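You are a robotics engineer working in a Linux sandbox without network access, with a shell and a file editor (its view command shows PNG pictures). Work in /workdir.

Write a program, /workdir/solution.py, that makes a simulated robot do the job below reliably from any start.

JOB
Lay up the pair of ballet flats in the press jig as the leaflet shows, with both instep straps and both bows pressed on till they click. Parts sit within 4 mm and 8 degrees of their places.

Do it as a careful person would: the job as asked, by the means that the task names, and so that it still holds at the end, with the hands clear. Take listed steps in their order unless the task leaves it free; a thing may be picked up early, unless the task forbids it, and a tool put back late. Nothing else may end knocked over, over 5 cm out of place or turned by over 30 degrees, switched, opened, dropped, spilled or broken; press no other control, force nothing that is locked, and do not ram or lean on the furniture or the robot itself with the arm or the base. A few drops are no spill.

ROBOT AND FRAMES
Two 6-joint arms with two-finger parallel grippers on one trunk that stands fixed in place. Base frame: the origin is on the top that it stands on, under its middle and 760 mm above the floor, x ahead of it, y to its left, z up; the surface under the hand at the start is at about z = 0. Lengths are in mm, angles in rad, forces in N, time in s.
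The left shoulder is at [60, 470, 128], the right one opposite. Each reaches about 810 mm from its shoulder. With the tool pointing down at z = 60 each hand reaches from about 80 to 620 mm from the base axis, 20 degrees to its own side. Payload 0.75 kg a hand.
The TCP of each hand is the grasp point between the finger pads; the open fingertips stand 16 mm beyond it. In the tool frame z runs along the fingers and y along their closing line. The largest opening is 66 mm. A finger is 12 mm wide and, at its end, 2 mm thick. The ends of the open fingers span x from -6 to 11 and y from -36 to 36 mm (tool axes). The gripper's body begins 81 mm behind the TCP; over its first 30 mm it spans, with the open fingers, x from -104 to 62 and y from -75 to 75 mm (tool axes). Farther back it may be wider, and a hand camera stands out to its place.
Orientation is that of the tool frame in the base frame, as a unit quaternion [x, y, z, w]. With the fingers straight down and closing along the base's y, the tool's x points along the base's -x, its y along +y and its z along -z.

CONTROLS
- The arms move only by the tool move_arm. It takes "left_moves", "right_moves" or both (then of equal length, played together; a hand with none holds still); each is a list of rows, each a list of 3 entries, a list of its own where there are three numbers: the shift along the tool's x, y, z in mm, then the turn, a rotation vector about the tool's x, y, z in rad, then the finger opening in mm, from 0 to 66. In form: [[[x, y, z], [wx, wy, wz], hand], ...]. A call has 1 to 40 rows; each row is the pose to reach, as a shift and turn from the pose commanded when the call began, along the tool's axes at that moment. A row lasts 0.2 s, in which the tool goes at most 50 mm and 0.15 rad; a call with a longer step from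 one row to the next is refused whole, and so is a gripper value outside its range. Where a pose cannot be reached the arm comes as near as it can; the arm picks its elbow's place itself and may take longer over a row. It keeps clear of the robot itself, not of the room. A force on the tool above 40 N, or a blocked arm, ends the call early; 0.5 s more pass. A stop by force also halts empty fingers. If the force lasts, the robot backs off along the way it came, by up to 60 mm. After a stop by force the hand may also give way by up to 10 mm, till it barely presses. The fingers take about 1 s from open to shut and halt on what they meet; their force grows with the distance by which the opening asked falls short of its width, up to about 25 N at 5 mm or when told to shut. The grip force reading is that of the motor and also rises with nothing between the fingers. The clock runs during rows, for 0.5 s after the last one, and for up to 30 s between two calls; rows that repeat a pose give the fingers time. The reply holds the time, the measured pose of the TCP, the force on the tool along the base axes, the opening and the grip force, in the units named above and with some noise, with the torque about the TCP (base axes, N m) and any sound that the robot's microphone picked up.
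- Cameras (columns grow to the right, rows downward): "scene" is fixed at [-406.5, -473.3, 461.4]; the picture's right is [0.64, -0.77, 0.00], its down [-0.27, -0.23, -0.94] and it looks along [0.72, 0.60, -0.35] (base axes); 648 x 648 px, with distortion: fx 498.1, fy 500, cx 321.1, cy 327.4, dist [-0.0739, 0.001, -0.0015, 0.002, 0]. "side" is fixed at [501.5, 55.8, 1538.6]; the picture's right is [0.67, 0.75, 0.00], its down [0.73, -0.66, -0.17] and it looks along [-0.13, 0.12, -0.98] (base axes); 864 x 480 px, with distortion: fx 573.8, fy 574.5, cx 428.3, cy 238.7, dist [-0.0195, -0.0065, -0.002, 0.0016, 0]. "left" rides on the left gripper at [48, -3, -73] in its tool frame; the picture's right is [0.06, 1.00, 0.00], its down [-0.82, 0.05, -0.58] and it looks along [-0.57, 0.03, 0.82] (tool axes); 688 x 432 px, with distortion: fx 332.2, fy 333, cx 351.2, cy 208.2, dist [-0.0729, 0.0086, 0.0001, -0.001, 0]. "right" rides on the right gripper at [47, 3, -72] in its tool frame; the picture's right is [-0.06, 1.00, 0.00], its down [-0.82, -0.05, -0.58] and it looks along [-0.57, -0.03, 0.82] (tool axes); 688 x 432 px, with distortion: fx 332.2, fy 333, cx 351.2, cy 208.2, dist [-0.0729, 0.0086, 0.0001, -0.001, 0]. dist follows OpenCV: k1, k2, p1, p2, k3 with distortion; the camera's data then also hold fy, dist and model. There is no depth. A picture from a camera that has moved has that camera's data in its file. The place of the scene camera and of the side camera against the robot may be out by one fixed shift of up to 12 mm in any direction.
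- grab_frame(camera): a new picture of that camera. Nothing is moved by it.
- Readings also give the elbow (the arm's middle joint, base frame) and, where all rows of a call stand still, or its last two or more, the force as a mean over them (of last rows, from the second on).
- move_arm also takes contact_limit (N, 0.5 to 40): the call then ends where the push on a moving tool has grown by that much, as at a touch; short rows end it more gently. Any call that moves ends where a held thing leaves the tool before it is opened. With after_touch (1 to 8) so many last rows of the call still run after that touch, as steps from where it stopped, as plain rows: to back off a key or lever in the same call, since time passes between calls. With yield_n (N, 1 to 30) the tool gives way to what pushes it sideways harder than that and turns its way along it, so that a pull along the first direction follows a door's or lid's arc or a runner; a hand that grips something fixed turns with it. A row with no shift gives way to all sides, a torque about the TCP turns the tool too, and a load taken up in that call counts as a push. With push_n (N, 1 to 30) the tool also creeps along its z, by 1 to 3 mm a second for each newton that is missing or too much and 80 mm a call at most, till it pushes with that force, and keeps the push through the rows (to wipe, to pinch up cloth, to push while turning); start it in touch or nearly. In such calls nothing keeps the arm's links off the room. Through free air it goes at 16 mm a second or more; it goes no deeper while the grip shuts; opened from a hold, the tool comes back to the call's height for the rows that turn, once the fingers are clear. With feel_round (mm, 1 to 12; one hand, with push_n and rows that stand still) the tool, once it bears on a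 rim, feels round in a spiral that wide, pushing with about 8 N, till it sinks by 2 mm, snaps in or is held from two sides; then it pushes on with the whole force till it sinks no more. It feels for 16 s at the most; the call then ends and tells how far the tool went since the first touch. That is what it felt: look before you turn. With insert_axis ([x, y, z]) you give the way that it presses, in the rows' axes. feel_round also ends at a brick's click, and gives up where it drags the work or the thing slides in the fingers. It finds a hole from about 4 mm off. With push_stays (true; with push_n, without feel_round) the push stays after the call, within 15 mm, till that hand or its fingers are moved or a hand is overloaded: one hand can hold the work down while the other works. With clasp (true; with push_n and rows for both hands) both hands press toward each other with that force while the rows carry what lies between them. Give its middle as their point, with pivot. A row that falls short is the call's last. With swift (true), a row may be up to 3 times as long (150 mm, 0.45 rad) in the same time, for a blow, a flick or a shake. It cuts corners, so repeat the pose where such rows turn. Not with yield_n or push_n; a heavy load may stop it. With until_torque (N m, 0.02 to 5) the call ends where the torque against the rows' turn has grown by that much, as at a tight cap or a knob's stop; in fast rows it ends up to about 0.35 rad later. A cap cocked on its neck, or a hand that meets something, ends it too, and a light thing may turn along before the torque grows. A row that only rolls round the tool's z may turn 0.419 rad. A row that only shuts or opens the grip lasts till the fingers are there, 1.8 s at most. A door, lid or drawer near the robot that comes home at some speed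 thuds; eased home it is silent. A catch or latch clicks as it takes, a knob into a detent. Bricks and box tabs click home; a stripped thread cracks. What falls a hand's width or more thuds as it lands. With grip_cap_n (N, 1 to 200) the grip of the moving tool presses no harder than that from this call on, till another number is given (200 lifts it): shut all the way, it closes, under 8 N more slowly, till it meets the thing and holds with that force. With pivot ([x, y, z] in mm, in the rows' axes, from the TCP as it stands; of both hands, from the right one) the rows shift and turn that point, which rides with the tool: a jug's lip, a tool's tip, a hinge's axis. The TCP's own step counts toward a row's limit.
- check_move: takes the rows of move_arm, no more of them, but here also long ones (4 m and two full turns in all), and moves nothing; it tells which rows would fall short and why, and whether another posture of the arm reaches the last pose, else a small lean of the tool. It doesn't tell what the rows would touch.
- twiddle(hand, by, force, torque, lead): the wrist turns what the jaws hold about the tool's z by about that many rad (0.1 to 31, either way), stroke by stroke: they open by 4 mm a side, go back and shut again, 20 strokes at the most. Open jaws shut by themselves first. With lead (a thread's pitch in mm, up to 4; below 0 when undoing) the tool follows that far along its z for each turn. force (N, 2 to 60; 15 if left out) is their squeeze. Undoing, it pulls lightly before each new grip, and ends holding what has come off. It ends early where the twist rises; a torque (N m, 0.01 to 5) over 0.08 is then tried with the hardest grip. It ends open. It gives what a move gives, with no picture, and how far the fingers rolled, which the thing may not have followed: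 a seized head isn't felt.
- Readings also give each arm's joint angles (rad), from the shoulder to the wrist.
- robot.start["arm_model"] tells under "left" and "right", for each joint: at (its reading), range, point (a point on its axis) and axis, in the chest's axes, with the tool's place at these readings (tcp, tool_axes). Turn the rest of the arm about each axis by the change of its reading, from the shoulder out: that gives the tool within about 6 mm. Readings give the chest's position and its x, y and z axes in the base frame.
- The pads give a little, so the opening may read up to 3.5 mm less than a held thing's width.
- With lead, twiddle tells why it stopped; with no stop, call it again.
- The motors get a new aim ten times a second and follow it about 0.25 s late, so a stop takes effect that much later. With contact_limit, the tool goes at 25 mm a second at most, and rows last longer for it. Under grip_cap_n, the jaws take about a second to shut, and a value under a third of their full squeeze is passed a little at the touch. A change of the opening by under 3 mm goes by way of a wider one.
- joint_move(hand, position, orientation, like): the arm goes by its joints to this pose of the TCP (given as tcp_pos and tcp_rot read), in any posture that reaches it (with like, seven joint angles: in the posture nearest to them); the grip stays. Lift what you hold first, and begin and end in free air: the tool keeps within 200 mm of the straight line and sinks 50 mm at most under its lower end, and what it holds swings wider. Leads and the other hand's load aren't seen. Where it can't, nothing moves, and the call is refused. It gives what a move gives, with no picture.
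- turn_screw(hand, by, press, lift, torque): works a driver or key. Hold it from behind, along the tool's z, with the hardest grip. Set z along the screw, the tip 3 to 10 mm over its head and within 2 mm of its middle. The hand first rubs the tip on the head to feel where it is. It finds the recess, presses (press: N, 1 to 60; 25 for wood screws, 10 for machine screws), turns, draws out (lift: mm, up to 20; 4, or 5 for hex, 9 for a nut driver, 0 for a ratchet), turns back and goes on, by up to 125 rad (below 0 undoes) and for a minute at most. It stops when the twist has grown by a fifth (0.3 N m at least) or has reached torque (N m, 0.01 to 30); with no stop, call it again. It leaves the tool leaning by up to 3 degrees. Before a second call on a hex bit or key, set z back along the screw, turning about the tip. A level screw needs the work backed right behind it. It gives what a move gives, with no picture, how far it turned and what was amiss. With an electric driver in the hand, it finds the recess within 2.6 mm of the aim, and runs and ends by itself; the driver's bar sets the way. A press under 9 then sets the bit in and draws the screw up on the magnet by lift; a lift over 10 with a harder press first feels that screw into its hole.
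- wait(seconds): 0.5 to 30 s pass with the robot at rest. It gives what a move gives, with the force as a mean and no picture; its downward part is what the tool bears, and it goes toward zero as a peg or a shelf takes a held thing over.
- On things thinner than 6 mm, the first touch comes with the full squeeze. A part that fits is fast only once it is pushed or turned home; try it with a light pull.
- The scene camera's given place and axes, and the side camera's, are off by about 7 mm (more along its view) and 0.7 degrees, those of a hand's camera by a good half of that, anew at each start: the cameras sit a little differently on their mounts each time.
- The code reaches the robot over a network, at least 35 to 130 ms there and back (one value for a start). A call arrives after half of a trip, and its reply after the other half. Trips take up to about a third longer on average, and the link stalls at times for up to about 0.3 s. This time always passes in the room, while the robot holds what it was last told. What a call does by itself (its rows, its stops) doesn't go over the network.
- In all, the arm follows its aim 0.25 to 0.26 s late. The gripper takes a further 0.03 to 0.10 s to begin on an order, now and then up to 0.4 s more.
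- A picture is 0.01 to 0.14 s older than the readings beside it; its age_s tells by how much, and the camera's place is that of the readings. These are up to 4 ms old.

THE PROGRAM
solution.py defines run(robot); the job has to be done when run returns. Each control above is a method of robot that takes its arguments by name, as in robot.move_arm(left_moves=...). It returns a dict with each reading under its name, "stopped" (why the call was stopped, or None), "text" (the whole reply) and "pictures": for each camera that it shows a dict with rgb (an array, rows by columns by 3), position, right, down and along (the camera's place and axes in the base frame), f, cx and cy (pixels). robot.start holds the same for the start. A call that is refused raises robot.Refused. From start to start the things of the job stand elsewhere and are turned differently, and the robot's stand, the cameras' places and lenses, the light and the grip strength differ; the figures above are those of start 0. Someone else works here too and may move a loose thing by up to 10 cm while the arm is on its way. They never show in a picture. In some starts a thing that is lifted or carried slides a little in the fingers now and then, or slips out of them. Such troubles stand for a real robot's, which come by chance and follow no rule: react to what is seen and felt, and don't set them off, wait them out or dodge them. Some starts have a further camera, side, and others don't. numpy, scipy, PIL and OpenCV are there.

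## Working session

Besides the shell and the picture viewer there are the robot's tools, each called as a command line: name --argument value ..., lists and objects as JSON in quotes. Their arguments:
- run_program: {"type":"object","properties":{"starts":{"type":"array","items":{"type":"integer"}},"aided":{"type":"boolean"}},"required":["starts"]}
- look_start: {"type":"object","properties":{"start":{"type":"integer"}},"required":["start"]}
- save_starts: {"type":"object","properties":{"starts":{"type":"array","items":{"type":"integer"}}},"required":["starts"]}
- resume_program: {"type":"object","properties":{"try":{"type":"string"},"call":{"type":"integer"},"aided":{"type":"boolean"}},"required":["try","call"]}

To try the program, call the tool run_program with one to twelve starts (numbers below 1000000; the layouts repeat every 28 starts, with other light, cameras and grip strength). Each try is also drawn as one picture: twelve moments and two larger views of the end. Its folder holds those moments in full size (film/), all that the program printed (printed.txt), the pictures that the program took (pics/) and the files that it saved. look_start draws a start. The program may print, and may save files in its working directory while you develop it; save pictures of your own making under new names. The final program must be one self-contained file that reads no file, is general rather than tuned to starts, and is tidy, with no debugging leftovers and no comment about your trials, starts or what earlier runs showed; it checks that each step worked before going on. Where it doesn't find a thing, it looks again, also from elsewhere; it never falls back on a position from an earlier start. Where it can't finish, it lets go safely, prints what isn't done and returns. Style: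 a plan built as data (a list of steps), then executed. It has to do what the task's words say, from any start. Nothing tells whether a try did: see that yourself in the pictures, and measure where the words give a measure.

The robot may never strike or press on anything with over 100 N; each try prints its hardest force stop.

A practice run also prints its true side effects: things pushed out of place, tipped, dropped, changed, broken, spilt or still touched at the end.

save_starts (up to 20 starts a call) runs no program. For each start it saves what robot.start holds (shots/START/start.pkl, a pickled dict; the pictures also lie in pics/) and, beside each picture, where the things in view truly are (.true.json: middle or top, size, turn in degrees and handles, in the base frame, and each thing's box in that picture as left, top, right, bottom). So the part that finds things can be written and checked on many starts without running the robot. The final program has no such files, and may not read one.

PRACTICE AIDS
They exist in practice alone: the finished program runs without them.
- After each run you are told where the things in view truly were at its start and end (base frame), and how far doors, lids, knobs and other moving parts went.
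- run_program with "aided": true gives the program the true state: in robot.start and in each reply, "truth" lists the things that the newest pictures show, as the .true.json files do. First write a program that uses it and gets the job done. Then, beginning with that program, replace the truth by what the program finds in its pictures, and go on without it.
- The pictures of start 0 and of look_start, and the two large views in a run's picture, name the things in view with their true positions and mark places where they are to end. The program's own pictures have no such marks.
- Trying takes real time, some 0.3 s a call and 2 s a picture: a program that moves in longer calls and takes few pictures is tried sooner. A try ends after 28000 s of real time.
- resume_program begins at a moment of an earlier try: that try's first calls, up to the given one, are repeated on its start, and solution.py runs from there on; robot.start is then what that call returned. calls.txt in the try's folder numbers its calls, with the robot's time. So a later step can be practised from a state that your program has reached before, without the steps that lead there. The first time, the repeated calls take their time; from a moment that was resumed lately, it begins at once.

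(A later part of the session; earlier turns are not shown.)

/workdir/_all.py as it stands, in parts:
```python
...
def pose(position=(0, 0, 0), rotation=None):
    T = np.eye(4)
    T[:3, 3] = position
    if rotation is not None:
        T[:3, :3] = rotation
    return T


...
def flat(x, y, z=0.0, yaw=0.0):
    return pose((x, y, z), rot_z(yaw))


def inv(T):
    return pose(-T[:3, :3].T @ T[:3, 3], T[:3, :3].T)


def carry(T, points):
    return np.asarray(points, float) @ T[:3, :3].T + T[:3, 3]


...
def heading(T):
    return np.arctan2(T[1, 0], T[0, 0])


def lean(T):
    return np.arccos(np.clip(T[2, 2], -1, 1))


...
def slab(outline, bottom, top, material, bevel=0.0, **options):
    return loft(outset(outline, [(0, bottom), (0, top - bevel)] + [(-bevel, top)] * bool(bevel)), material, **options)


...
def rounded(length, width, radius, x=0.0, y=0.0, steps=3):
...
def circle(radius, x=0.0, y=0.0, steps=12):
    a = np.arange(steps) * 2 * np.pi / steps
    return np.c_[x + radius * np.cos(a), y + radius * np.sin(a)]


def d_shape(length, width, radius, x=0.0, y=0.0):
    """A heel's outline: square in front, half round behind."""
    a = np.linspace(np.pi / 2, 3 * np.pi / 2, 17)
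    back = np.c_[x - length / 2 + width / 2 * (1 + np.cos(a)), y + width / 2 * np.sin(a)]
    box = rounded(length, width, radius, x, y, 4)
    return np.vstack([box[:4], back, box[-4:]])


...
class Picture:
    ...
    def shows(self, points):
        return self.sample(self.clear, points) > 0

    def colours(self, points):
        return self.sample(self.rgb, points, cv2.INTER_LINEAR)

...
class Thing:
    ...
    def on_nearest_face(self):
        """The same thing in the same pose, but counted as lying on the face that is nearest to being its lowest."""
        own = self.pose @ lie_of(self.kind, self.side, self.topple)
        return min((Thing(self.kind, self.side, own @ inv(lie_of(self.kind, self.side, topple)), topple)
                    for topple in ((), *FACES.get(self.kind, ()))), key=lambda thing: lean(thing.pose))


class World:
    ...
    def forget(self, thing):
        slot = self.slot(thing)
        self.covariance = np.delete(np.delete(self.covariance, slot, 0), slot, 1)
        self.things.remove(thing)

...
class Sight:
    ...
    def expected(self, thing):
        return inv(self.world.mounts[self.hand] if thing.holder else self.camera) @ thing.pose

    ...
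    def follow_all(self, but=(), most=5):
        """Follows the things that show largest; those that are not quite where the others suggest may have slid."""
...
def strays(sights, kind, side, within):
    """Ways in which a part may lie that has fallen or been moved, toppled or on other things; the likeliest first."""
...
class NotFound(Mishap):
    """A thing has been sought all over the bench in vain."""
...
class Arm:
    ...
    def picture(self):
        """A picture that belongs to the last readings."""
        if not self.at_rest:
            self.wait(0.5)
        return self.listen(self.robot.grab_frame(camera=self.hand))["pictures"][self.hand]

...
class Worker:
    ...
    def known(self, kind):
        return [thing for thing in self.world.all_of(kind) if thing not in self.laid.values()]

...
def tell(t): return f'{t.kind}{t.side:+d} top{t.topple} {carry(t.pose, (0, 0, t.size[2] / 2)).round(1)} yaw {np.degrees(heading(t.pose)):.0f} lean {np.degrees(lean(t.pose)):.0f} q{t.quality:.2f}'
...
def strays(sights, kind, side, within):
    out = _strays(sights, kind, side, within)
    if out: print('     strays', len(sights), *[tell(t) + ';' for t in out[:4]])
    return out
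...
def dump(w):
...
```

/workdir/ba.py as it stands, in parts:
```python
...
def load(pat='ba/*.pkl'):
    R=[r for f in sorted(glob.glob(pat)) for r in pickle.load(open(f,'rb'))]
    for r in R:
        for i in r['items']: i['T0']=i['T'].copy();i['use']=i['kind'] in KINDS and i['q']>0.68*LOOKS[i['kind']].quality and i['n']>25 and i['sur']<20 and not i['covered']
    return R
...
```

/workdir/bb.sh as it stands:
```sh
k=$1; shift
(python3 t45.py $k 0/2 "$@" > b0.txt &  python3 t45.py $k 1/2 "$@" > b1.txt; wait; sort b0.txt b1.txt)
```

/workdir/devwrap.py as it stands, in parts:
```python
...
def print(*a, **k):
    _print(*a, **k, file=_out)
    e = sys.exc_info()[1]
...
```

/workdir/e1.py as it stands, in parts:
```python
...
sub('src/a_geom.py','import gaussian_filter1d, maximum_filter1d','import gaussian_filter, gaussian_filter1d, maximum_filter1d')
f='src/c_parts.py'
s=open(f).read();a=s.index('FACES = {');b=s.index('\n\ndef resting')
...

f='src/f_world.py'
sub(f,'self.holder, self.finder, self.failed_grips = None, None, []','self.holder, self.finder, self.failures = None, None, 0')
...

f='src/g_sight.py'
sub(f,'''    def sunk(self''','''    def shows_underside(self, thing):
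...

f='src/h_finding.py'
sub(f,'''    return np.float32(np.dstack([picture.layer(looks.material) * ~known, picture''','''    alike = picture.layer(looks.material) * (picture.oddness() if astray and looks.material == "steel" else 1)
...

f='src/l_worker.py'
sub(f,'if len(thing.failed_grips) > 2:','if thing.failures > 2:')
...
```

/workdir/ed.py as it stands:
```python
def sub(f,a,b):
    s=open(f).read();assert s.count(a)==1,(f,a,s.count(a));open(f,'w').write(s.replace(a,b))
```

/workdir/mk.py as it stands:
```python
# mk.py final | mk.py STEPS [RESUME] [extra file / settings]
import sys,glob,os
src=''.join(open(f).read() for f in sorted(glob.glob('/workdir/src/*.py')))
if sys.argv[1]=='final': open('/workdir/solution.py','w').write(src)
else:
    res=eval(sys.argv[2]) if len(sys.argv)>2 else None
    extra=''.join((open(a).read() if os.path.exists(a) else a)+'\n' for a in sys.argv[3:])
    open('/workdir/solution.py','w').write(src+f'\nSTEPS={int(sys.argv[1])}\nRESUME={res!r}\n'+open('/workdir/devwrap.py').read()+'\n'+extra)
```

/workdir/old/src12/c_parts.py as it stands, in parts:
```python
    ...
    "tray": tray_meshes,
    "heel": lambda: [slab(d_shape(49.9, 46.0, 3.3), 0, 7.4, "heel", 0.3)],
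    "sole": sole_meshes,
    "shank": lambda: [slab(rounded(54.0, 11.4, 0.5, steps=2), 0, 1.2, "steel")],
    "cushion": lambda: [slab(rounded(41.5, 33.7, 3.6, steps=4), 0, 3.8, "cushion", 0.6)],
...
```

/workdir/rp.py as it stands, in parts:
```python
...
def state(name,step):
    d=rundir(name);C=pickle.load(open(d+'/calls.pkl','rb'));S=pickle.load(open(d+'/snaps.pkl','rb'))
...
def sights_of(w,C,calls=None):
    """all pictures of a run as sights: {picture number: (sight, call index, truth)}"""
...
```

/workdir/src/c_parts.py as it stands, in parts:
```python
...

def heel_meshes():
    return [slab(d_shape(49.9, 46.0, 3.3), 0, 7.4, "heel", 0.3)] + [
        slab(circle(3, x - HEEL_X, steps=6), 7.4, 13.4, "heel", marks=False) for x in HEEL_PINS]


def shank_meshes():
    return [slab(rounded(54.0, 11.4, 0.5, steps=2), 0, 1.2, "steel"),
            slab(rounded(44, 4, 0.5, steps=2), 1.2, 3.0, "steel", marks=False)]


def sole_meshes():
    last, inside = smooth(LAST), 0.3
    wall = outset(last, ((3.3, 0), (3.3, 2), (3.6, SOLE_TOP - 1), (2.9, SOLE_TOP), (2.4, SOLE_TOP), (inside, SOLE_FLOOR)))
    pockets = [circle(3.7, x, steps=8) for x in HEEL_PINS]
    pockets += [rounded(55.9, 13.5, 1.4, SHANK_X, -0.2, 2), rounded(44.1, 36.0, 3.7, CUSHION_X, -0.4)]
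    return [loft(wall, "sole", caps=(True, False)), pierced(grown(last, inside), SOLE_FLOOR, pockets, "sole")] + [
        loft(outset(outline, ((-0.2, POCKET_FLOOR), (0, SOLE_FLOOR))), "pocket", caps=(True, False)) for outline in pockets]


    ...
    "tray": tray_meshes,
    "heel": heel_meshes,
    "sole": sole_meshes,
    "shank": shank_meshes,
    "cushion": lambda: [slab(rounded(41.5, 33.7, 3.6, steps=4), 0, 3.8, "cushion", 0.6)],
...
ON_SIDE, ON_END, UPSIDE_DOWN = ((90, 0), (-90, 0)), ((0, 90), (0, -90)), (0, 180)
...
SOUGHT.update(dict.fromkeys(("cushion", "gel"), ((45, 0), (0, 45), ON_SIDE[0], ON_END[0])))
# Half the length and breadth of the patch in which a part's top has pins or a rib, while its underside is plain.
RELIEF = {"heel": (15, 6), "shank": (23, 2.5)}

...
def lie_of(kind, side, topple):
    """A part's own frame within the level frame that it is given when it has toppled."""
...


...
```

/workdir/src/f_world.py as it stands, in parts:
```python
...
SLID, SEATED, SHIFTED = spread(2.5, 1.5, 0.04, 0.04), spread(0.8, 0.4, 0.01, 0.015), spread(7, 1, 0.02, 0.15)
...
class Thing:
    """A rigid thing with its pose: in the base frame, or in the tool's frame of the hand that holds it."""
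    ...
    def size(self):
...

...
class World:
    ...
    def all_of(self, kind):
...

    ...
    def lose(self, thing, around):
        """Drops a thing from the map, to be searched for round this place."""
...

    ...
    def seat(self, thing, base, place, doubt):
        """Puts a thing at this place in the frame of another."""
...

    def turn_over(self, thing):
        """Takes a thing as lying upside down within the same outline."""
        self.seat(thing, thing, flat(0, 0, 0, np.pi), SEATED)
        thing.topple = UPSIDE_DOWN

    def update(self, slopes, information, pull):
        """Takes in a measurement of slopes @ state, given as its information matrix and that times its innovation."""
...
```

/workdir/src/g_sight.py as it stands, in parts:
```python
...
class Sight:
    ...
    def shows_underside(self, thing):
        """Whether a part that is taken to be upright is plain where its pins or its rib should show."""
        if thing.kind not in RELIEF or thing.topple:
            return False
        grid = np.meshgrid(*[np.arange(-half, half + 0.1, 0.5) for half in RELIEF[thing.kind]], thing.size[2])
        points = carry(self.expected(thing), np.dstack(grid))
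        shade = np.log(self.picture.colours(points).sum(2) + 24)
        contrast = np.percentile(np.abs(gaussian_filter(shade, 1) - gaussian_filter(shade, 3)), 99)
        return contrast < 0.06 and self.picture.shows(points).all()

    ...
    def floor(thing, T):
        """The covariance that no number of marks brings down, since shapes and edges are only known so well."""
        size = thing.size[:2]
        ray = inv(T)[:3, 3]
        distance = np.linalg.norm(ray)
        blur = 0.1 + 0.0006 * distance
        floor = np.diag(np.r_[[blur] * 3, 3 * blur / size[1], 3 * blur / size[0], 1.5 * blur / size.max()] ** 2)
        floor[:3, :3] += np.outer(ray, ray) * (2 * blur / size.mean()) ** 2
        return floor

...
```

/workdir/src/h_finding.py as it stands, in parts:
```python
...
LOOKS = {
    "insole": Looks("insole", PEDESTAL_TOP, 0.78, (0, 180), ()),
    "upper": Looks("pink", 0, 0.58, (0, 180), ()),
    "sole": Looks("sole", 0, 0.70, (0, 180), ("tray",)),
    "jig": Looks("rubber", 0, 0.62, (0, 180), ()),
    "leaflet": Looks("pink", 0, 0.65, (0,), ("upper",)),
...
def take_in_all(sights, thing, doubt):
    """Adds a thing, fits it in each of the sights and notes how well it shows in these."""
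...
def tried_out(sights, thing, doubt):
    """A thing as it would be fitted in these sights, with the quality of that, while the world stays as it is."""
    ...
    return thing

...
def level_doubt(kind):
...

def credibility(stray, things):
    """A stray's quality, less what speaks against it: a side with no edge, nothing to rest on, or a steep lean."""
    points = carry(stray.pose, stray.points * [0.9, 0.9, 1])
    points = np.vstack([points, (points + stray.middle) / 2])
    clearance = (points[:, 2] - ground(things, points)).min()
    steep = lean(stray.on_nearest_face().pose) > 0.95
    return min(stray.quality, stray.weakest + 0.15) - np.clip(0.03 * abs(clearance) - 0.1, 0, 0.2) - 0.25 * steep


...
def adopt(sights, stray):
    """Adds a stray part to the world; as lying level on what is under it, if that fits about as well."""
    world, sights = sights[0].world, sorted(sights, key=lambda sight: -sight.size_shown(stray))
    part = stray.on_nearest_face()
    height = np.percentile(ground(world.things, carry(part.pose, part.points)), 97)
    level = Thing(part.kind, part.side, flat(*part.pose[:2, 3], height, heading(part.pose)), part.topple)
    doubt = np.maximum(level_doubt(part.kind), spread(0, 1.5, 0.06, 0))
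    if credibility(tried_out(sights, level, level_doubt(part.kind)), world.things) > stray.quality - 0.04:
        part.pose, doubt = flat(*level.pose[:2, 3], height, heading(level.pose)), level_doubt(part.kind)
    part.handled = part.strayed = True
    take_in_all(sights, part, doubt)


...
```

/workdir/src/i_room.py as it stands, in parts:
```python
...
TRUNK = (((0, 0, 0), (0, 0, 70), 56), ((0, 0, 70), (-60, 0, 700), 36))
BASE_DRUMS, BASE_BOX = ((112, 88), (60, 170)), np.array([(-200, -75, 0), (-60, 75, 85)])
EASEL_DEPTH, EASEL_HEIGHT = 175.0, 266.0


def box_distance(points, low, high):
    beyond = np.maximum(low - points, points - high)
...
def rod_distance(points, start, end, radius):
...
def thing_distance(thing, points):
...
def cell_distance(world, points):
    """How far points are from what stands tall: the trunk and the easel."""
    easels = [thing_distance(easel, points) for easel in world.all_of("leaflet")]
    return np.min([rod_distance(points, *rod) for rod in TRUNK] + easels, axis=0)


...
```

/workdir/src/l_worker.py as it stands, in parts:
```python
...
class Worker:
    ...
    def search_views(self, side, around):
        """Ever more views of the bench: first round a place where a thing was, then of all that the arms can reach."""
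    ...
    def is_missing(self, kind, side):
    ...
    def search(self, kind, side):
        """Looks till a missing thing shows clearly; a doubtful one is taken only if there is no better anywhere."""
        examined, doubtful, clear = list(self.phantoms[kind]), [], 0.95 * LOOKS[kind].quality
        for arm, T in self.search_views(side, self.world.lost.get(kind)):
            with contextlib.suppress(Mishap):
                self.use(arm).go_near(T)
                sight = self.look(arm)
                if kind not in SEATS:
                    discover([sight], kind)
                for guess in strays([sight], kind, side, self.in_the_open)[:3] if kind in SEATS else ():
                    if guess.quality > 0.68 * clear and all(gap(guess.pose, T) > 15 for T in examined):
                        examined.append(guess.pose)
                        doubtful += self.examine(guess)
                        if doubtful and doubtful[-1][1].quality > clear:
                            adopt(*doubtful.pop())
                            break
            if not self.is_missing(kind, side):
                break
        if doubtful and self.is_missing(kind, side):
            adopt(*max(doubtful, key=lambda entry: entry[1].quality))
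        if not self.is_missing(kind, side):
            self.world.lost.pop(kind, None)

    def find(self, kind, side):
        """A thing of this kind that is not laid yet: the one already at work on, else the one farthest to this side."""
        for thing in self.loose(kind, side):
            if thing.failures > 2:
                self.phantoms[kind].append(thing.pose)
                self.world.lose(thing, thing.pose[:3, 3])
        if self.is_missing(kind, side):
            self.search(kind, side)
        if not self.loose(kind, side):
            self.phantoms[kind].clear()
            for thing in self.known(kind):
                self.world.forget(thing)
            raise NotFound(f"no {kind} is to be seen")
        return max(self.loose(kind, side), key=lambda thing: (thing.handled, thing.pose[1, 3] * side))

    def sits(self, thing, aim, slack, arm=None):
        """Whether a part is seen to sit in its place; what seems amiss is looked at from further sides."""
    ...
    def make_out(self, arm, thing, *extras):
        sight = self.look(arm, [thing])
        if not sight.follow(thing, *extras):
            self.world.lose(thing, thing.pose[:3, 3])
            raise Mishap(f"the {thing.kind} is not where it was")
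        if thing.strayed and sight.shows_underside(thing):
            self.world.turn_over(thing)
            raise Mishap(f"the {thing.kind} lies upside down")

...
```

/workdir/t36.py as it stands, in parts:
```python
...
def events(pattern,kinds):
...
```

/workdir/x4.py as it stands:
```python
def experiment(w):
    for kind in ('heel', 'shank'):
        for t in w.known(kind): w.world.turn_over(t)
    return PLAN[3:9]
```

View /workdir/v/a.png

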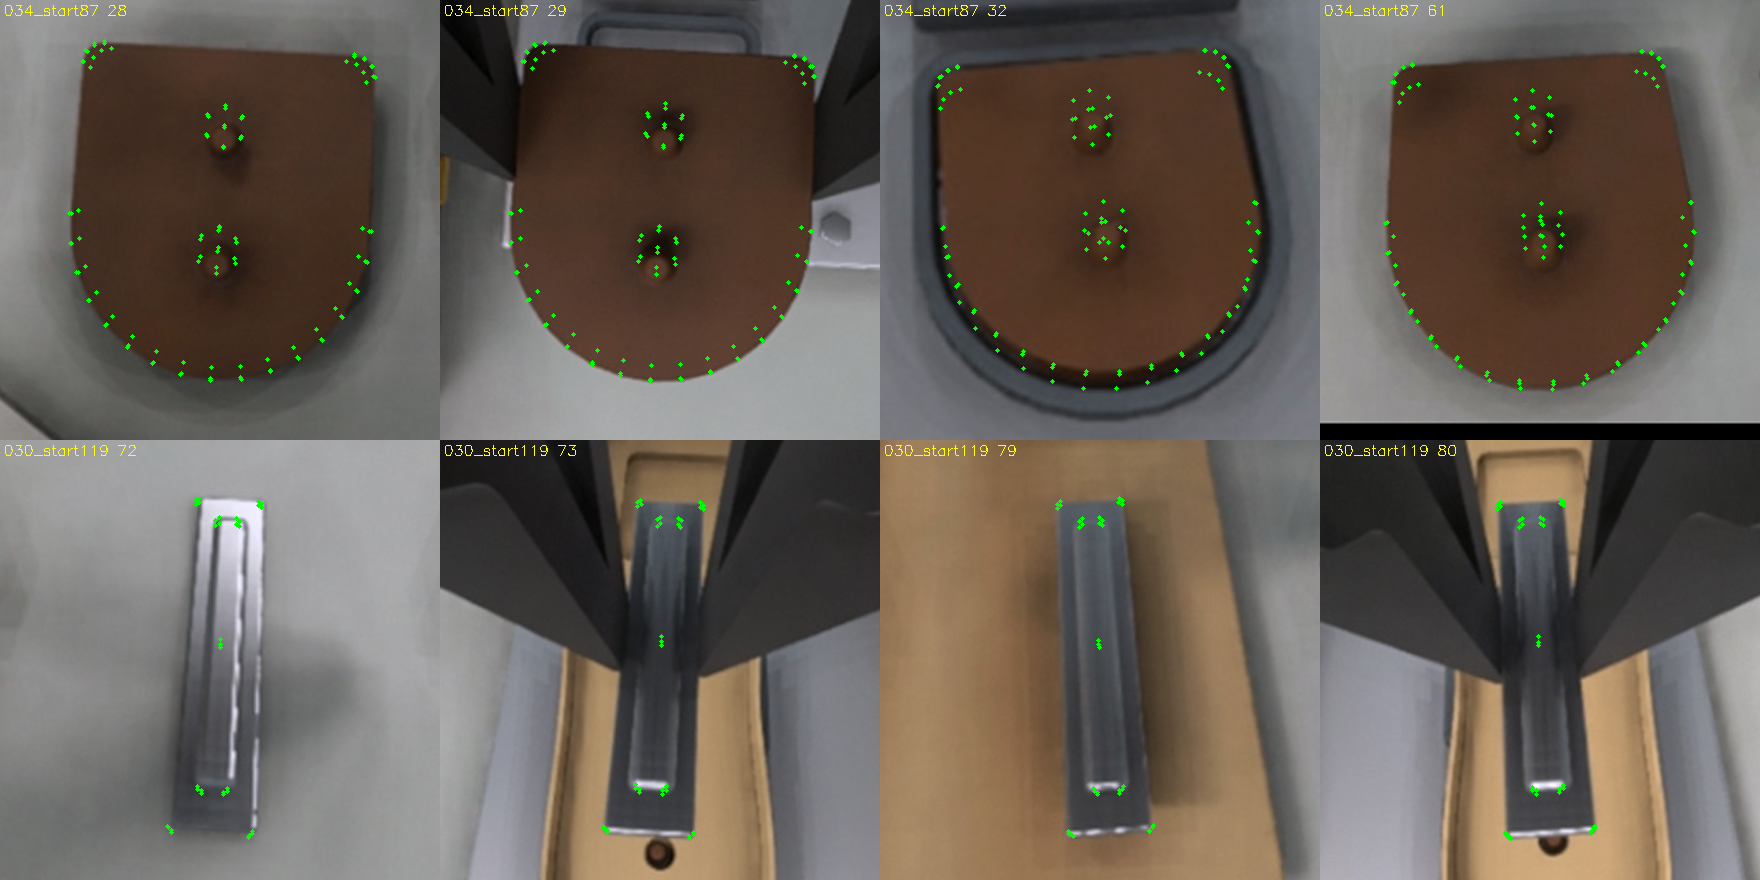

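```bash
cd /workdir; cp old/src12/c_parts.py src/; cat > e2.py <<'E'
from ed import sub
sub('src/c_parts.py','''def sole_meshes():''','''def heel_meshes():
    return [slab(d_shape(49.9, 46.0, 3.3), 0, 7.4, "heel", 0.3)] + [
        slab(circle(2.6, x, steps=6), 7.4, 13.8, "heel", marks=False) for x in (-9, 9)]


def shank_meshes():
    return [slab(rounded(54.0, 11.4, 0.5, steps=2), 0, 1.2, "steel"),
            slab(rounded(44, 4, 0.5, steps=2), 1.2, 3.0, "steel", marks=False)]


def sole_meshes():''')
sub('src/c_parts.py','''"heel": lambda: [slab(d_shape(49.9, 46.0, 3.3), 0, 7.4, "heel", 0.3)],''','''"heel": heel_meshes,''')
sub('src/c_parts.py','''"shank": lambda: [slab(rounded(54.0, 11.4, 0.5, steps=2), 0, 1.2, "steel")],''','''"shank": shank_meshes,''')
E
python3 e2.py
cat > t50.py <<'E'
# collects real adoptions of heels and shanks (three examine sights each) -> ad_KIND.pkl
from t36 import *
kind=sys.argv[1];out=[]
for pat in ('02[5-9]*','030*','034*'):
    for run,step,k,side,pics,p,q,true,tilt in events(pat,[kind]):
        if true is None or np.linalg.norm(true[:2]-p[:2])>20 or len(pics)>12 or step[0]!=kind or (kind=='shank' and true[2]==17): continue
        out.append((run,step,side,pics[-3:],p,true,tilt))
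pickle.dump(out,open(f'ad_{kind}.pkl','wb'));print(len(out))
E
python3 t50.py heel; python3 t50.py shank
cat > t51.py <<'E'
from t36 import *
kind=sys.argv[1]
for run,step,side,pics,p,true,tilt in pickle.load(open(f'ad_{kind}.pkl','rb')):
    w,C=state(run,step)
    K=w.known(kind)
    if K: w.world.forget(max(K,key=lambda t:t.pose[1,3]*step[1]))
    S=sights_of(w,C,pics);sights=[S[n] for n in pics]
    for s in sights: s.follow_all()
    found=strays(sights,kind,side,lambda P:np.linalg.norm(P[:,:2]-p[:2],axis=1)<26)
    if not found: print(run,'none');continue
    t=found[0].on_nearest_face();cs=[]
    for s in sights:
        grid=np.meshgrid(*[np.arange(-h,h+.1,.5) for h in RELIEF[kind]],{'heel':7.4,'shank':1.2}[kind])
        pts=carry(s.expected(t)@lie_of(kind,1,t.topple),np.dstack(grid));shade=np.log(s.picture.colours(pts).sum(2)+24)
        cs.append('%.3f%s'%(np.percentile(np.abs(gaussian_filter(shade,1)-gaussian_filter(shade,3)),99),' ' if s.picture.shows(pts).all() else '?'))
    print(run,true,str(tilt).rjust(3),*cs,tell(t),'%.2f'%found[0].quality,flush=True)
E
python3 t51.py heel > b0.txt & python3 t51.py shank > b1.txt; wait; cat b0.txt b1.txt
```

```text
46
35
025_start84 [546. 418.   7.]   0 0.245  0.162  0.311  heel+1 top() [541.9 422.8   6.8] yaw 39 lean 1 q0.00 0.99
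025_start84 [376. 180.  31.]  17 0.121  0.185  0.222  heel+1 top() [373.7 183.4  30.9] yaw 169 lean 17 q0.00 0.97
025_start84 [ 298. -238.   23.]  25 0.371  0.153  0.381  heel+1 top() [ 297.  -235.2   23.4] yaw 142 lean 26 q0.00 0.80
025_start85 [ 148. -151.    7.]   0 0.394  0.223  0.421  heel+1 top() [ 140.6 -154.3    7.8] yaw 78 lean 0 q0.00 0.90
025_start89 [247. -55.  18.]  11 0.286  0.165  0.320  heel+1 top() [247.6 -54.4  18.8] yaw 60 lean 11 q0.00 0.78
025_start91 [ 440. -181.    7.]   0 0.241  0.127  0.347  heel+1 top() [ 437.1 -183.2    7.3] yaw 69 lean 0 q0.00 0.92
025_start92 [295. -41.   7.]   0 0.202  0.327  0.155  heel+1 top() [292.6 -39.6   7.3] yaw 147 lean 1 q0.00 0.78
027_start89 [250. -71.  14.]   0 0.340  0.210  0.358  heel+1 top() [252.2 -72.   14.5] yaw -1 lean 1 q0.00 0.73
027_start94 [248. 102.  17.]   0 0.150  0.108  0.382  heel+1 top(0, -90) [223.6 128.4  31.3] yaw -178 lean 13 q0.00 0.45
028_start100 [463. 318.   7.]   0 0.206  0.150  0.324  heel+1 top() [456.7 315.6   7.6] yaw 175 lean 1 q0.00 0.97
028_start100 [ 366. -257.    7.]   0 0.265  0.130  0.333  heel+1 top() [ 356.4 -258.5    7.4] yaw 65 lean 0 q0.00 0.93
028_start101 [ 437. -276.    7.]   0 0.161  0.302  0.187  heel+1 top() [ 435.3 -272.3    7.2] yaw 0 lean 1 q0.00 0.97
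028_start105 [467. 359.   7.]   0 0.215  0.137  0.280  heel+1 top() [461.2 365.6   6.8] yaw -53 lean 1 q0.00 0.99
028_start105 [459. 366.   7.]   0 0.125  0.200  0.252  heel+1 top() [453.1 374.5   7.1] yaw -50 lean 0 q0.00 0.98
028_start106 [588. 340.   7.]   0 0.125  0.228  0.134  heel+1 top() [595.5 328.    9. ] yaw -30 lean 4 q0.00 0.90
028_start106 [583. 342.   7.]   0 0.168  0.226  0.123  heel+1 top() [589.5 335.5   8.4] yaw -30 lean 11 q0.00 0.89
028_start94 [368. -99.   7.]   0 0.193  0.286  0.120  heel+1 top() [364.6 -98.6   7.1] yaw 97 lean 1 q0.00 0.96
028_start98 [ 21. 260.   7.]   0 0.239  0.421  0.145  heel+1 top() [ 12.6 258.8   7.9] yaw 167 lean 0 q0.00 0.96
028_start98 [ 397. -378.   19.]  24 0.139  0.250  0.124  heel+1 top() [ 392.9 -376.8   19.4] yaw 82 lean 25 q0.00 0.92
029_start107 [343. 487.   7.]   0 0.244  0.143  0.316  heel+1 top() [339.5 485.6   6.5] yaw 19 lean 0 q0.00 0.99
030_start103 [400. -69.  13.] 154 0.010  0.015  0.010  heel+1 top() [390.1 -70.5  17.4] yaw 77 lean 27 q0.00 0.90
034_start84 [450. 481.   7.] 180 0.011  0.014  0.011  heel+1 top() [444.6 485.6  11.1] yaw -77 lean 0 q0.00 0.93
034_start84 [449. 482.   7.]   0 0.153  0.253  0.233  heel+1 top() [446.2 484.    6.6] yaw -76 lean 0 q0.00 0.99
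034_start84 [  45. -242.    7.] 180 0.012  0.009  0.011  heel+1 top() [  43.1 -240.8   13. ] yaw -0 lean 1 q0.00 0.90
034_start84 [ 290. -382.    7.]   0 0.288  0.138  0.353  heel+1 top() [ 286.9 -378.8    7.4] yaw 1 lean 0 q0.00 0.94
034_start85 [ 91. 241.   7.] 180 0.014  0.015  0.015  heel+1 top() [ 87.2 241.2  12.8] yaw -1 lean 1 q0.00 0.89
034_start85 [ 48. 239.   7.]   0 0.195  0.406  0.151  heel+1 top() [ 43.8 239.5   7.7] yaw 0 lean 1 q0.00 0.97
034_start85 [ 276. -596.    7.] 165 0.017  0.013  0.012  heel+1 top() [ 267.2 -600.7   12.6] yaw -0 lean 15 q0.00 0.96
034_start85 [ 276. -596.    7.] 165 0.013  0.024  0.014  heel+1 top() [ 268.8 -598.    13.2] yaw -1 lean 15 q0.00 0.98
034_start85 [ 276. -596.    7.] 165 0.018  0.013  0.013  heel+1 top() [ 265.5 -600.7   13.1] yaw -1 lean 15 q0.00 0.96
034_start86 [275. 597.   7.] 180 0.011  0.011  0.009  heel+1 top() [267.8 600.5  11.5] yaw 1 lean 1 q0.00 0.91
034_start86 [273. 506.   7.] 165 0.011  0.011  0.012  heel+1 top() [263.4 508.3  11.9] yaw -5 lean 16 q0.00 0.97
034_start86 [263. 593.   7.]   0 0.293  0.166  0.351  heel+1 top() [254.4 593.2   7.3] yaw -9 lean 1 q0.00 0.94
034_start86 [ 274. -586.    7.] 165 0.015  0.011  0.008  heel+1 top() [ 259.6 -585.    13.2] yaw 36 lean 15 q0.00 0.97
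034_start86 [ 280. -588.    7.]   0 0.150  0.169  0.255  heel+1 top() [ 263.2 -589.8    9.4] yaw 39 lean 1 q0.00 0.98
034_start87 [544. 487.   7.]   0 0.189  0.127  0.284  heel+1 top() [548.9 483.    7. ] yaw 117 lean 1 q0.00 0.85
034_start87 [ 291. -398.    7.] 165 0.011  0.012  0.012  heel+1 top() [ 287.2 -402.5   12.2] yaw -3 lean 15 q0.00 0.90
034_start87 [ 294. -396.    7.]   0 0.273  0.137  0.340  heel+1 top() [ 290.9 -399.     7.8] yaw 2 lean 1 q0.00 0.99
034_start88 [281. 562.   7.] 180 0.010  0.012  0.011  heel+1 top() [289.5 560.2  11.1] yaw 1 lean 1 q0.00 0.96
034_start88 [282. 561.   7.]   0 0.278  0.139  0.374  heel+1 top() [290.4 562.2   6.5] yaw -0 lean 1 q0.00 0.97
034_start88 [ 227. -612.    7.] 180 0.012  0.013  0.013  heel+1 top() [ 232.9 -615.1   13.3] yaw 38 lean 1 q0.00 0.90
034_start88 [ 258. -591.    7.]   0 0.127  0.163  0.261  heel+1 top() [ 262.3 -593.7    8.6] yaw 38 lean 1 q0.00 0.97
034_start89 [276. 341.   7.] 180 0.013  0.011  0.012  heel+1 top() [275.5 342.8  12. ] yaw -76 lean 1 q0.00 0.95
034_start89 [276. 342.   7.]   0 0.215  0.178  0.304  heel+1 top() [274.9 342.8   7.5] yaw -75 lean 1 q0.00 0.99
034_start89 [  45. -239.    7.] 180 0.010  0.007  0.011  heel+1 top() [  44.1 -237.9   13.3] yaw -1 lean 1 q0.00 0.92
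034_start89 [  88. -238.    7.]   0 0.353  0.226  0.357  heel+1 top() [  87.2 -239.7    8.3] yaw 2 lean 0 q0.00 0.92
025_start84 [134. -61.   2.]   0 0.164  0.220  0.202  shank+1 top() [132.2 -61.8  -0.3] yaw -174 lean 15 q0.00 0.87
027_start97 [383. 374.   2.]   0 0.182  0.235  0.147  shank+1 top() [386.  369.9   0.6] yaw 175 lean 4 q0.00 0.97
028_start102 [ 301. -283.   20.]   0 0.211  0.269  0.093  shank+1 top() [ 298.2 -290.9   20.9] yaw 7 lean 5 q0.00 0.99
028_start98 [300.  51.  23.]   0 0.127  0.198  0.290  shank+1 top() [295.   51.7  25.3] yaw 0 lean 8 q0.00 0.98
029_start103 [ 75. 243.   2.]   0 0.161  0.210  0.260  shank+1 top() [ 71.5 240.8   0.1] yaw -179 lean 2 q0.00 0.77
029_start103 [313. -41.   2.]   0 0.168  0.263  0.244  shank+1 top() [306.2 -43.5   1.6] yaw 179 lean 3 q0.00 0.90
029_start105 [387. 376.   2.]   0 0.263  0.202  0.162  shank+1 top() [379.6 383.8   0.4] yaw -0 lean 2 q0.00 0.99
029_start107 [344. 126.   2.]   0 0.006  0.014  0.010  shank+1 top() [345.4 135.7  -1.1] yaw -180 lean 6 q0.00 0.91
029_start109 [299. -50.  23.]   0 0.305  0.232  0.242  shank+1 top() [301.1 -46.6  21.9] yaw -179 lean 5 q0.00 0.87
029_start110 [399. 272.   2.] 180 0.010  0.009  0.013  shank+1 top() [399.1 270.8   2.9] yaw -165 lean 3 q0.00 0.82
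029_start110 [399. 272.   2.] 180 0.145  0.123  0.164  shank+1 top() [390.6 266.    4.8] yaw 14 lean 11 q0.00 0.77
029_start110 [399. 272.   2.] 180 0.010  0.011  0.022  shank+1 top() [399.9 269.    3.9] yaw 15 lean 14 q0.00 0.83
029_start111 [299.  53.  23.]   0 0.307  0.168  0.291  shank+1 top() [298.5  50.4  25.1] yaw 0 lean 9 q0.00 0.95
029_start112 [397. 440.   2.]   0 0.239  0.258  0.154  shank+1 top() [394.  441.    0.7] yaw 175 lean 1 q0.00 0.99
029_start112 [135. -86.   2.]   0 0.154  0.252  0.216  shank+1 top() [131.2 -87.1   2.9] yaw 146 lean 5 q0.00 0.92
030_start108 [407. 366.   8.]   0 0.236  0.457  0.123  shank+1 top() [412.6 362.8   4.8] yaw 39 lean 17 q0.00 0.81
030_start108 [404. 368.   8.]   0 0.098  0.140  0.354  shank+1 top() [412.6 361.5   7.1] yaw 40 lean 16 q0.00 0.83
030_start108 [ 349. -224.    2.]   0 0.292  0.185  0.154  shank+1 top() [ 349.8 -222.5    1.3] yaw -170 lean 2 q0.00 0.99
030_start113 [ 335. -114.    2.]   0 0.134  0.218  0.235  shank+1 top() [ 330.6 -116.6   -1.2] yaw -162 lean 5 q0.00 0.87
030_start114 [300. -52.  23.]   0 0.323  0.210  0.271  shank+1 top() [294.  -55.4  24.2] yaw 180 lean 17 q0.00 0.95
030_start115 [305. 251.  25.]   5 0.355  0.168  0.187  shank+1 top() [310.9 248.6  23.9] yaw -179 lean 7 q0.00 0.88
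030_start116 [283. -63.  27.] 180 0.012  0.009  0.010  shank+1 top() [292.3 -62.9  28.5] yaw 170 lean 3 q0.00 0.91
030_start117 [247.  -1.   2.]   0 0.172  0.100  0.317  shank+1 top() [253.5  -0.9   1.1] yaw 0 lean 5 q0.00 0.88
030_start119 [396. 236.   2.]   0 0.124  0.258  0.147  shank+1 top() [385.5 233.4   1. ] yaw 33 lean 8 q0.00 0.98
034_start84 [287. 417.   2.] 180 0.012  0.021  0.042  shank+1 top() [286.8 418.    3.9] yaw 76 lean 3 q0.00 0.90
034_start86 [278. 600.   2.] 180 0.098  0.066  0.291  shank+1 top() [282.3 597.8   3.4] yaw -0 lean 22 q0.00 0.79
034_start87 [ 47. 241.   2.] 180 0.011  0.009  0.009  shank+1 top() [ 49.6 241.1   2. ] yaw 180 lean 9 q0.00 0.83
034_start87 [ 86. 241.   2.]   0 0.153  0.042  0.310  shank+1 top() [ 91.3 237.9   0.6] yaw -180 lean 4 q0.00 0.83
034_start88 [145. 261.   2.] 180 0.013  0.011  0.063  shank+1 top() [155.4 259.6   2.2] yaw -1 lean 6 q0.00 0.82
034_start88 [ 85. 240.   2.] 180 0.070  0.125  0.208  shank+1 top() [ 92.3 242.8   2.9] yaw 0 lean 5 q0.00 0.84
034_start88 [ 42. 243.   2.]   0 0.126  0.277  0.221  shank+1 top() [ 49.9 245.7  -0.8] yaw -179 lean 7 q0.00 0.94
034_start89 [268.  17.   2.] 180 0.010  0.012  0.009  shank+1 top() [269.   12.4   2.6] yaw -142 lean 13 q0.00 0.87
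034_start89 [268.  17.   2.] 180 0.013  0.022  0.012  shank+1 top() [267.9  15.5   0.6] yaw 38 lean 16 q0.00 0.83
034_start89 [274.   0.   2.]   0 0.213  0.210  0.175  shank+1 top() [272.1  -5.6   0.9] yaw -3 lean 6 q0.00 0.95
034_start89 [  47. -239.    2.] 180 0.007  0.008  0.010  shank+1 top() [  48.1 -240.4    2.7] yaw -180 lean 8 q0.00 0.79
```

```bash
cd /workdir; cat > e3.py <<'E'
from ed import sub
sub('src/f_world.py','''    def turn_over(self, thing):
        """Takes a thing as lying upside down within the same outline."""
        self.seat(thing, thing, flat(0, 0, 0, np.pi), SEATED)
        thing.topple = UPSIDE_DOWN

''','')
sub('src/c_parts.py','''# Half the length and breadth of the patch in which a part's top has pins or a rib, while its underside is plain.
RELIEF = {"heel": (15, 6), "shank": (23, 2.5)}''','''# Half the length and breadth, and the height, of the patch on which a part has pins or a rib; its underside is plain.
RELIEF = {"heel": (15, 6, 7.4), "shank": (23, 2.5, 1.2)}''')
sub('src/g_sight.py','''        grid = np.meshgrid(*[np.arange(-half, half + 0.1, 0.5) for half in RELIEF[thing.kind]], thing.size[2])
''','''        *halves, height = RELIEF[thing.kind]
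        grid = np.meshgrid(*[np.arange(-half, half + 0.1, 0.5) for half in halves], height)
''')
sub('src/g_sight.py','''        blur = 0.1 + 0.0006 * distance
''','''        edged_by_shadow = thing.kind == "shank" and thing.topple == UPSIDE_DOWN
        blur = 0.1 + 0.0006 * distance + 0.5 * edged_by_shadow
''')
sub('src/h_finding.py','''def credibility(stray, things):
    """A stray's quality, less what speaks against it: a side with no edge, nothing to rest on, or a steep lean."""''','''def must_lie_level(part, things):
    """Whether a part is thin and has nothing near it to lean on."""
    points = carry(part.pose, part.points)
    return part.size[2] < 6 and all(thing_distance(other, points).min() > 6 for other in things if other.kind != "leaflet")


def credibility(stray, things):
    """A stray's quality, less what speaks against it: a side with no edge, nothing to rest on, or too steep a lean."""''')
sub('src/h_finding.py','''    steep = lean(stray.on_nearest_face().pose) > 0.95
    return min(stray.quality, stray.weakest + 0.15) - np.clip(0.03 * abs(clearance) - 0.1, 0, 0.2) - 0.25 * steep''','''    part = stray.on_nearest_face()
    steep = lean(part.pose) > (0.42 if must_lie_level(part, things) else 0.95)
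    return min(stray.quality, stray.weakest + 0.15) - np.clip(0.03 * abs(clearance) - 0.1, 0, 0.2) - 0.35 * steep''')
sub('src/h_finding.py','''    if credibility(tried_out(sights, level, level_doubt(part.kind)), world.things) > stray.quality - 0.04:
        part.pose, doubt = flat(*level.pose[:2, 3], height, heading(level.pose)), level_doubt(part.kind)
    part.handled = part.strayed = True
    take_in_all(sights, part, doubt)
''','''    as_level = credibility(tried_out(sights, level, level_doubt(part.kind)), world.things)
    if as_level > stray.quality - 0.04 or must_lie_level(part, world.things):
        part.pose, doubt = flat(*level.pose[:2, 3], height, heading(level.pose)), level_doubt(part.kind)
    part.handled = part.strayed = True
    take_in_all(sights, part, doubt)
    if not part.quality:
        world.forget(part)


def turn_over(sight, thing):
    """Takes a part as lying upside down on its pins or its rib, within the same outline."""
    turned = Thing(thing.kind, thing.side, thing.pose @ flat(0, 0, RELIEF[thing.kind][2] - thing.size[2], np.pi), UPSIDE_DOWN)
    turned.quality = sight.fits[thing].quality
    sight.world.lose(thing, thing.pose[:3, 3])
    adopt([sight], turned)
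''')
sub('src/l_worker.py','''            self.world.turn_over(thing)
''','''            turn_over(sight, thing)
''')
sub('src/l_worker.py','''        examined, doubtful, clear = list(self.phantoms[kind]), [], 0.95 * LOOKS[kind].quality
        for arm, T in self.search_views(side, self.world.lost.get(kind)):''','''        def worth(stray):
            return stray.quality - 0.0005 * np.linalg.norm(stray.middle - self.world.lost.get(kind, stray.middle))

        examined, doubtful, clear = list(self.phantoms[kind]), [], 0.95 * LOOKS[kind].quality
        for arm, T in self.search_views(side, self.world.lost.get(kind)):''')
sub('src/l_worker.py','''key=lambda entry: entry[1].quality))
        if not self.is_missing(kind, side):
            self.world.lost.pop(kind, None)
''','''key=lambda entry: worth(entry[1])))
''')
sub('src/l_worker.py','''            raise NotFound(f"no {kind} is to be seen")
''','''            raise NotFound(f"no {kind} is to be seen")
        if not self.is_missing(kind, side):
            self.world.lost.pop(kind, None)
''')
sub('src/i_room.py','''EASEL_DEPTH, EASEL_HEIGHT = 175.0, 266.0
''','''EASEL_DEPTH, EASEL_HEIGHT = 175.0, 266.0
# From so far to either side of the jig on, the bench is other people's, and things may stand this high on it.
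NEIGHBOURS = ((735, 70), (880, 270))
''')
sub('src/i_room.py','''    """How far points are from what stands tall: the trunk and the easel."""
    easels = [thing_distance(easel, points) for easel in world.all_of("leaflet")]
    return np.min([rod_distance(points, *rod) for rod in TRUNK] + easels, axis=0)''','''    """How far points are from the trunk, the easel and the neighbours' parts of the bench."""
    distances = [rod_distance(points, *rod) for rod in TRUNK] + [thing_distance(easel, points) for easel in world.all_of("leaflet")]
    for jig in world.all_of("jig"):
        across = np.c_[-np.abs(carry(inv(jig.pose), points)[:, 1]), points[:, 2]]
        distances += [box_distance(across, -1e4, np.array([-edge, height])) for edge, height in NEIGHBOURS]
    return np.min(distances, axis=0)''')
E
python3 e3.py; grep -n "holder" src/h_finding.py | head; ./bb.sh shank
```

```text
173:        known = [thing.pose for thing in sight.things if thing.kind == kind and not thing.holder]
025  84 [134. -61.   2.] 0 0.99/0/2 1.5s
025  91 [300. -52.  23.] 0 0.94/0/1 0.86/0/2 2.3s
027  97 [383. 374.   2.] 0 1.00/0/2 1.9s
028  98 [300.  51.  23.] 0 0.82/0/1 2.0s
028 102 [ 301. -283.   20.] 0 0.98/0/1 1.8s
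028 105 [345. 228.   2.] 0 0.96/0/1 1.7s
029 103 [ 75. 243.   2.] 0 0.99/0/2 1.5s
029 103 [313. -41.   2.] 0 0.99/0/2 1.9s
029 103 [346. 241.   2.] 0 0.96/0/4  -- /4/4 0.66/1/3 1.7s
029 105 [387. 376.   2.] 0 0.99/0/3 1.8s
029 107 [344. 126.   2.] 0 0.99/0/2 1.7s
029 108 [417. 372.   6.] 10 0.74/0/2  -- /0/2 1.4s
029 109 [299. -50.  23.] 0 0.90/0/1 1.9s
029 110 [399. 272.   2.] 180 0.98/0/1 1.7s
029 111 [299.  53.  23.] 0 0.80/0/1 1.8s
029 112 [135. -86.   2.] 0 0.91/0/2 1.5s
029 112 [397. 440.   2.] 0 0.99/0/2 1.7s
030 108 [ 349. -224.    2.] 0 0.99/0/1 1.9s
030 108 [404. 368.   8.] 0 0.81/0/3 1.9s
030 108 [407. 366.   8.] 0 0.77/0/4 1.6s
030 113 [ 335. -114.    2.] 0 0.97/0/4 1.6s
030 113 [ 336. -121.    2.] 0  -- /1/1 0.81/2/5 1.8s
030 114 [297.  73.  30.] 43 0.27/0/0 0.41/2/2 0.77/0/2 1.7s
030 114 [300. -52.  23.] 0 0.93/0/3 1.6s
030 115 [305. 251.  25.] 5 0.78/0/1 1.7s
030 116 [283. -63.  27.] 180 0.75/0/2 1.6s
030 116 [384. 300.   2.] 0 0.99/0/1  -- /1/1 1.6s
030 117 [247.  -1.   2.] 0 1.00/0/3 1.5s
030 118 [312. 110.   9.] 15 0.55/1/1  -- /4/4 0.75/0/3 0.00/3/3  -- /2/2  -- /1/1 1.1s
030 119 [396. 236.   2.] 0 0.98/0/2 1.7s
```

```bash
cd /workdir; python3 mk.py 18 None x4.py "MOST_TRIES=8"
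```

```text
(no output)
```

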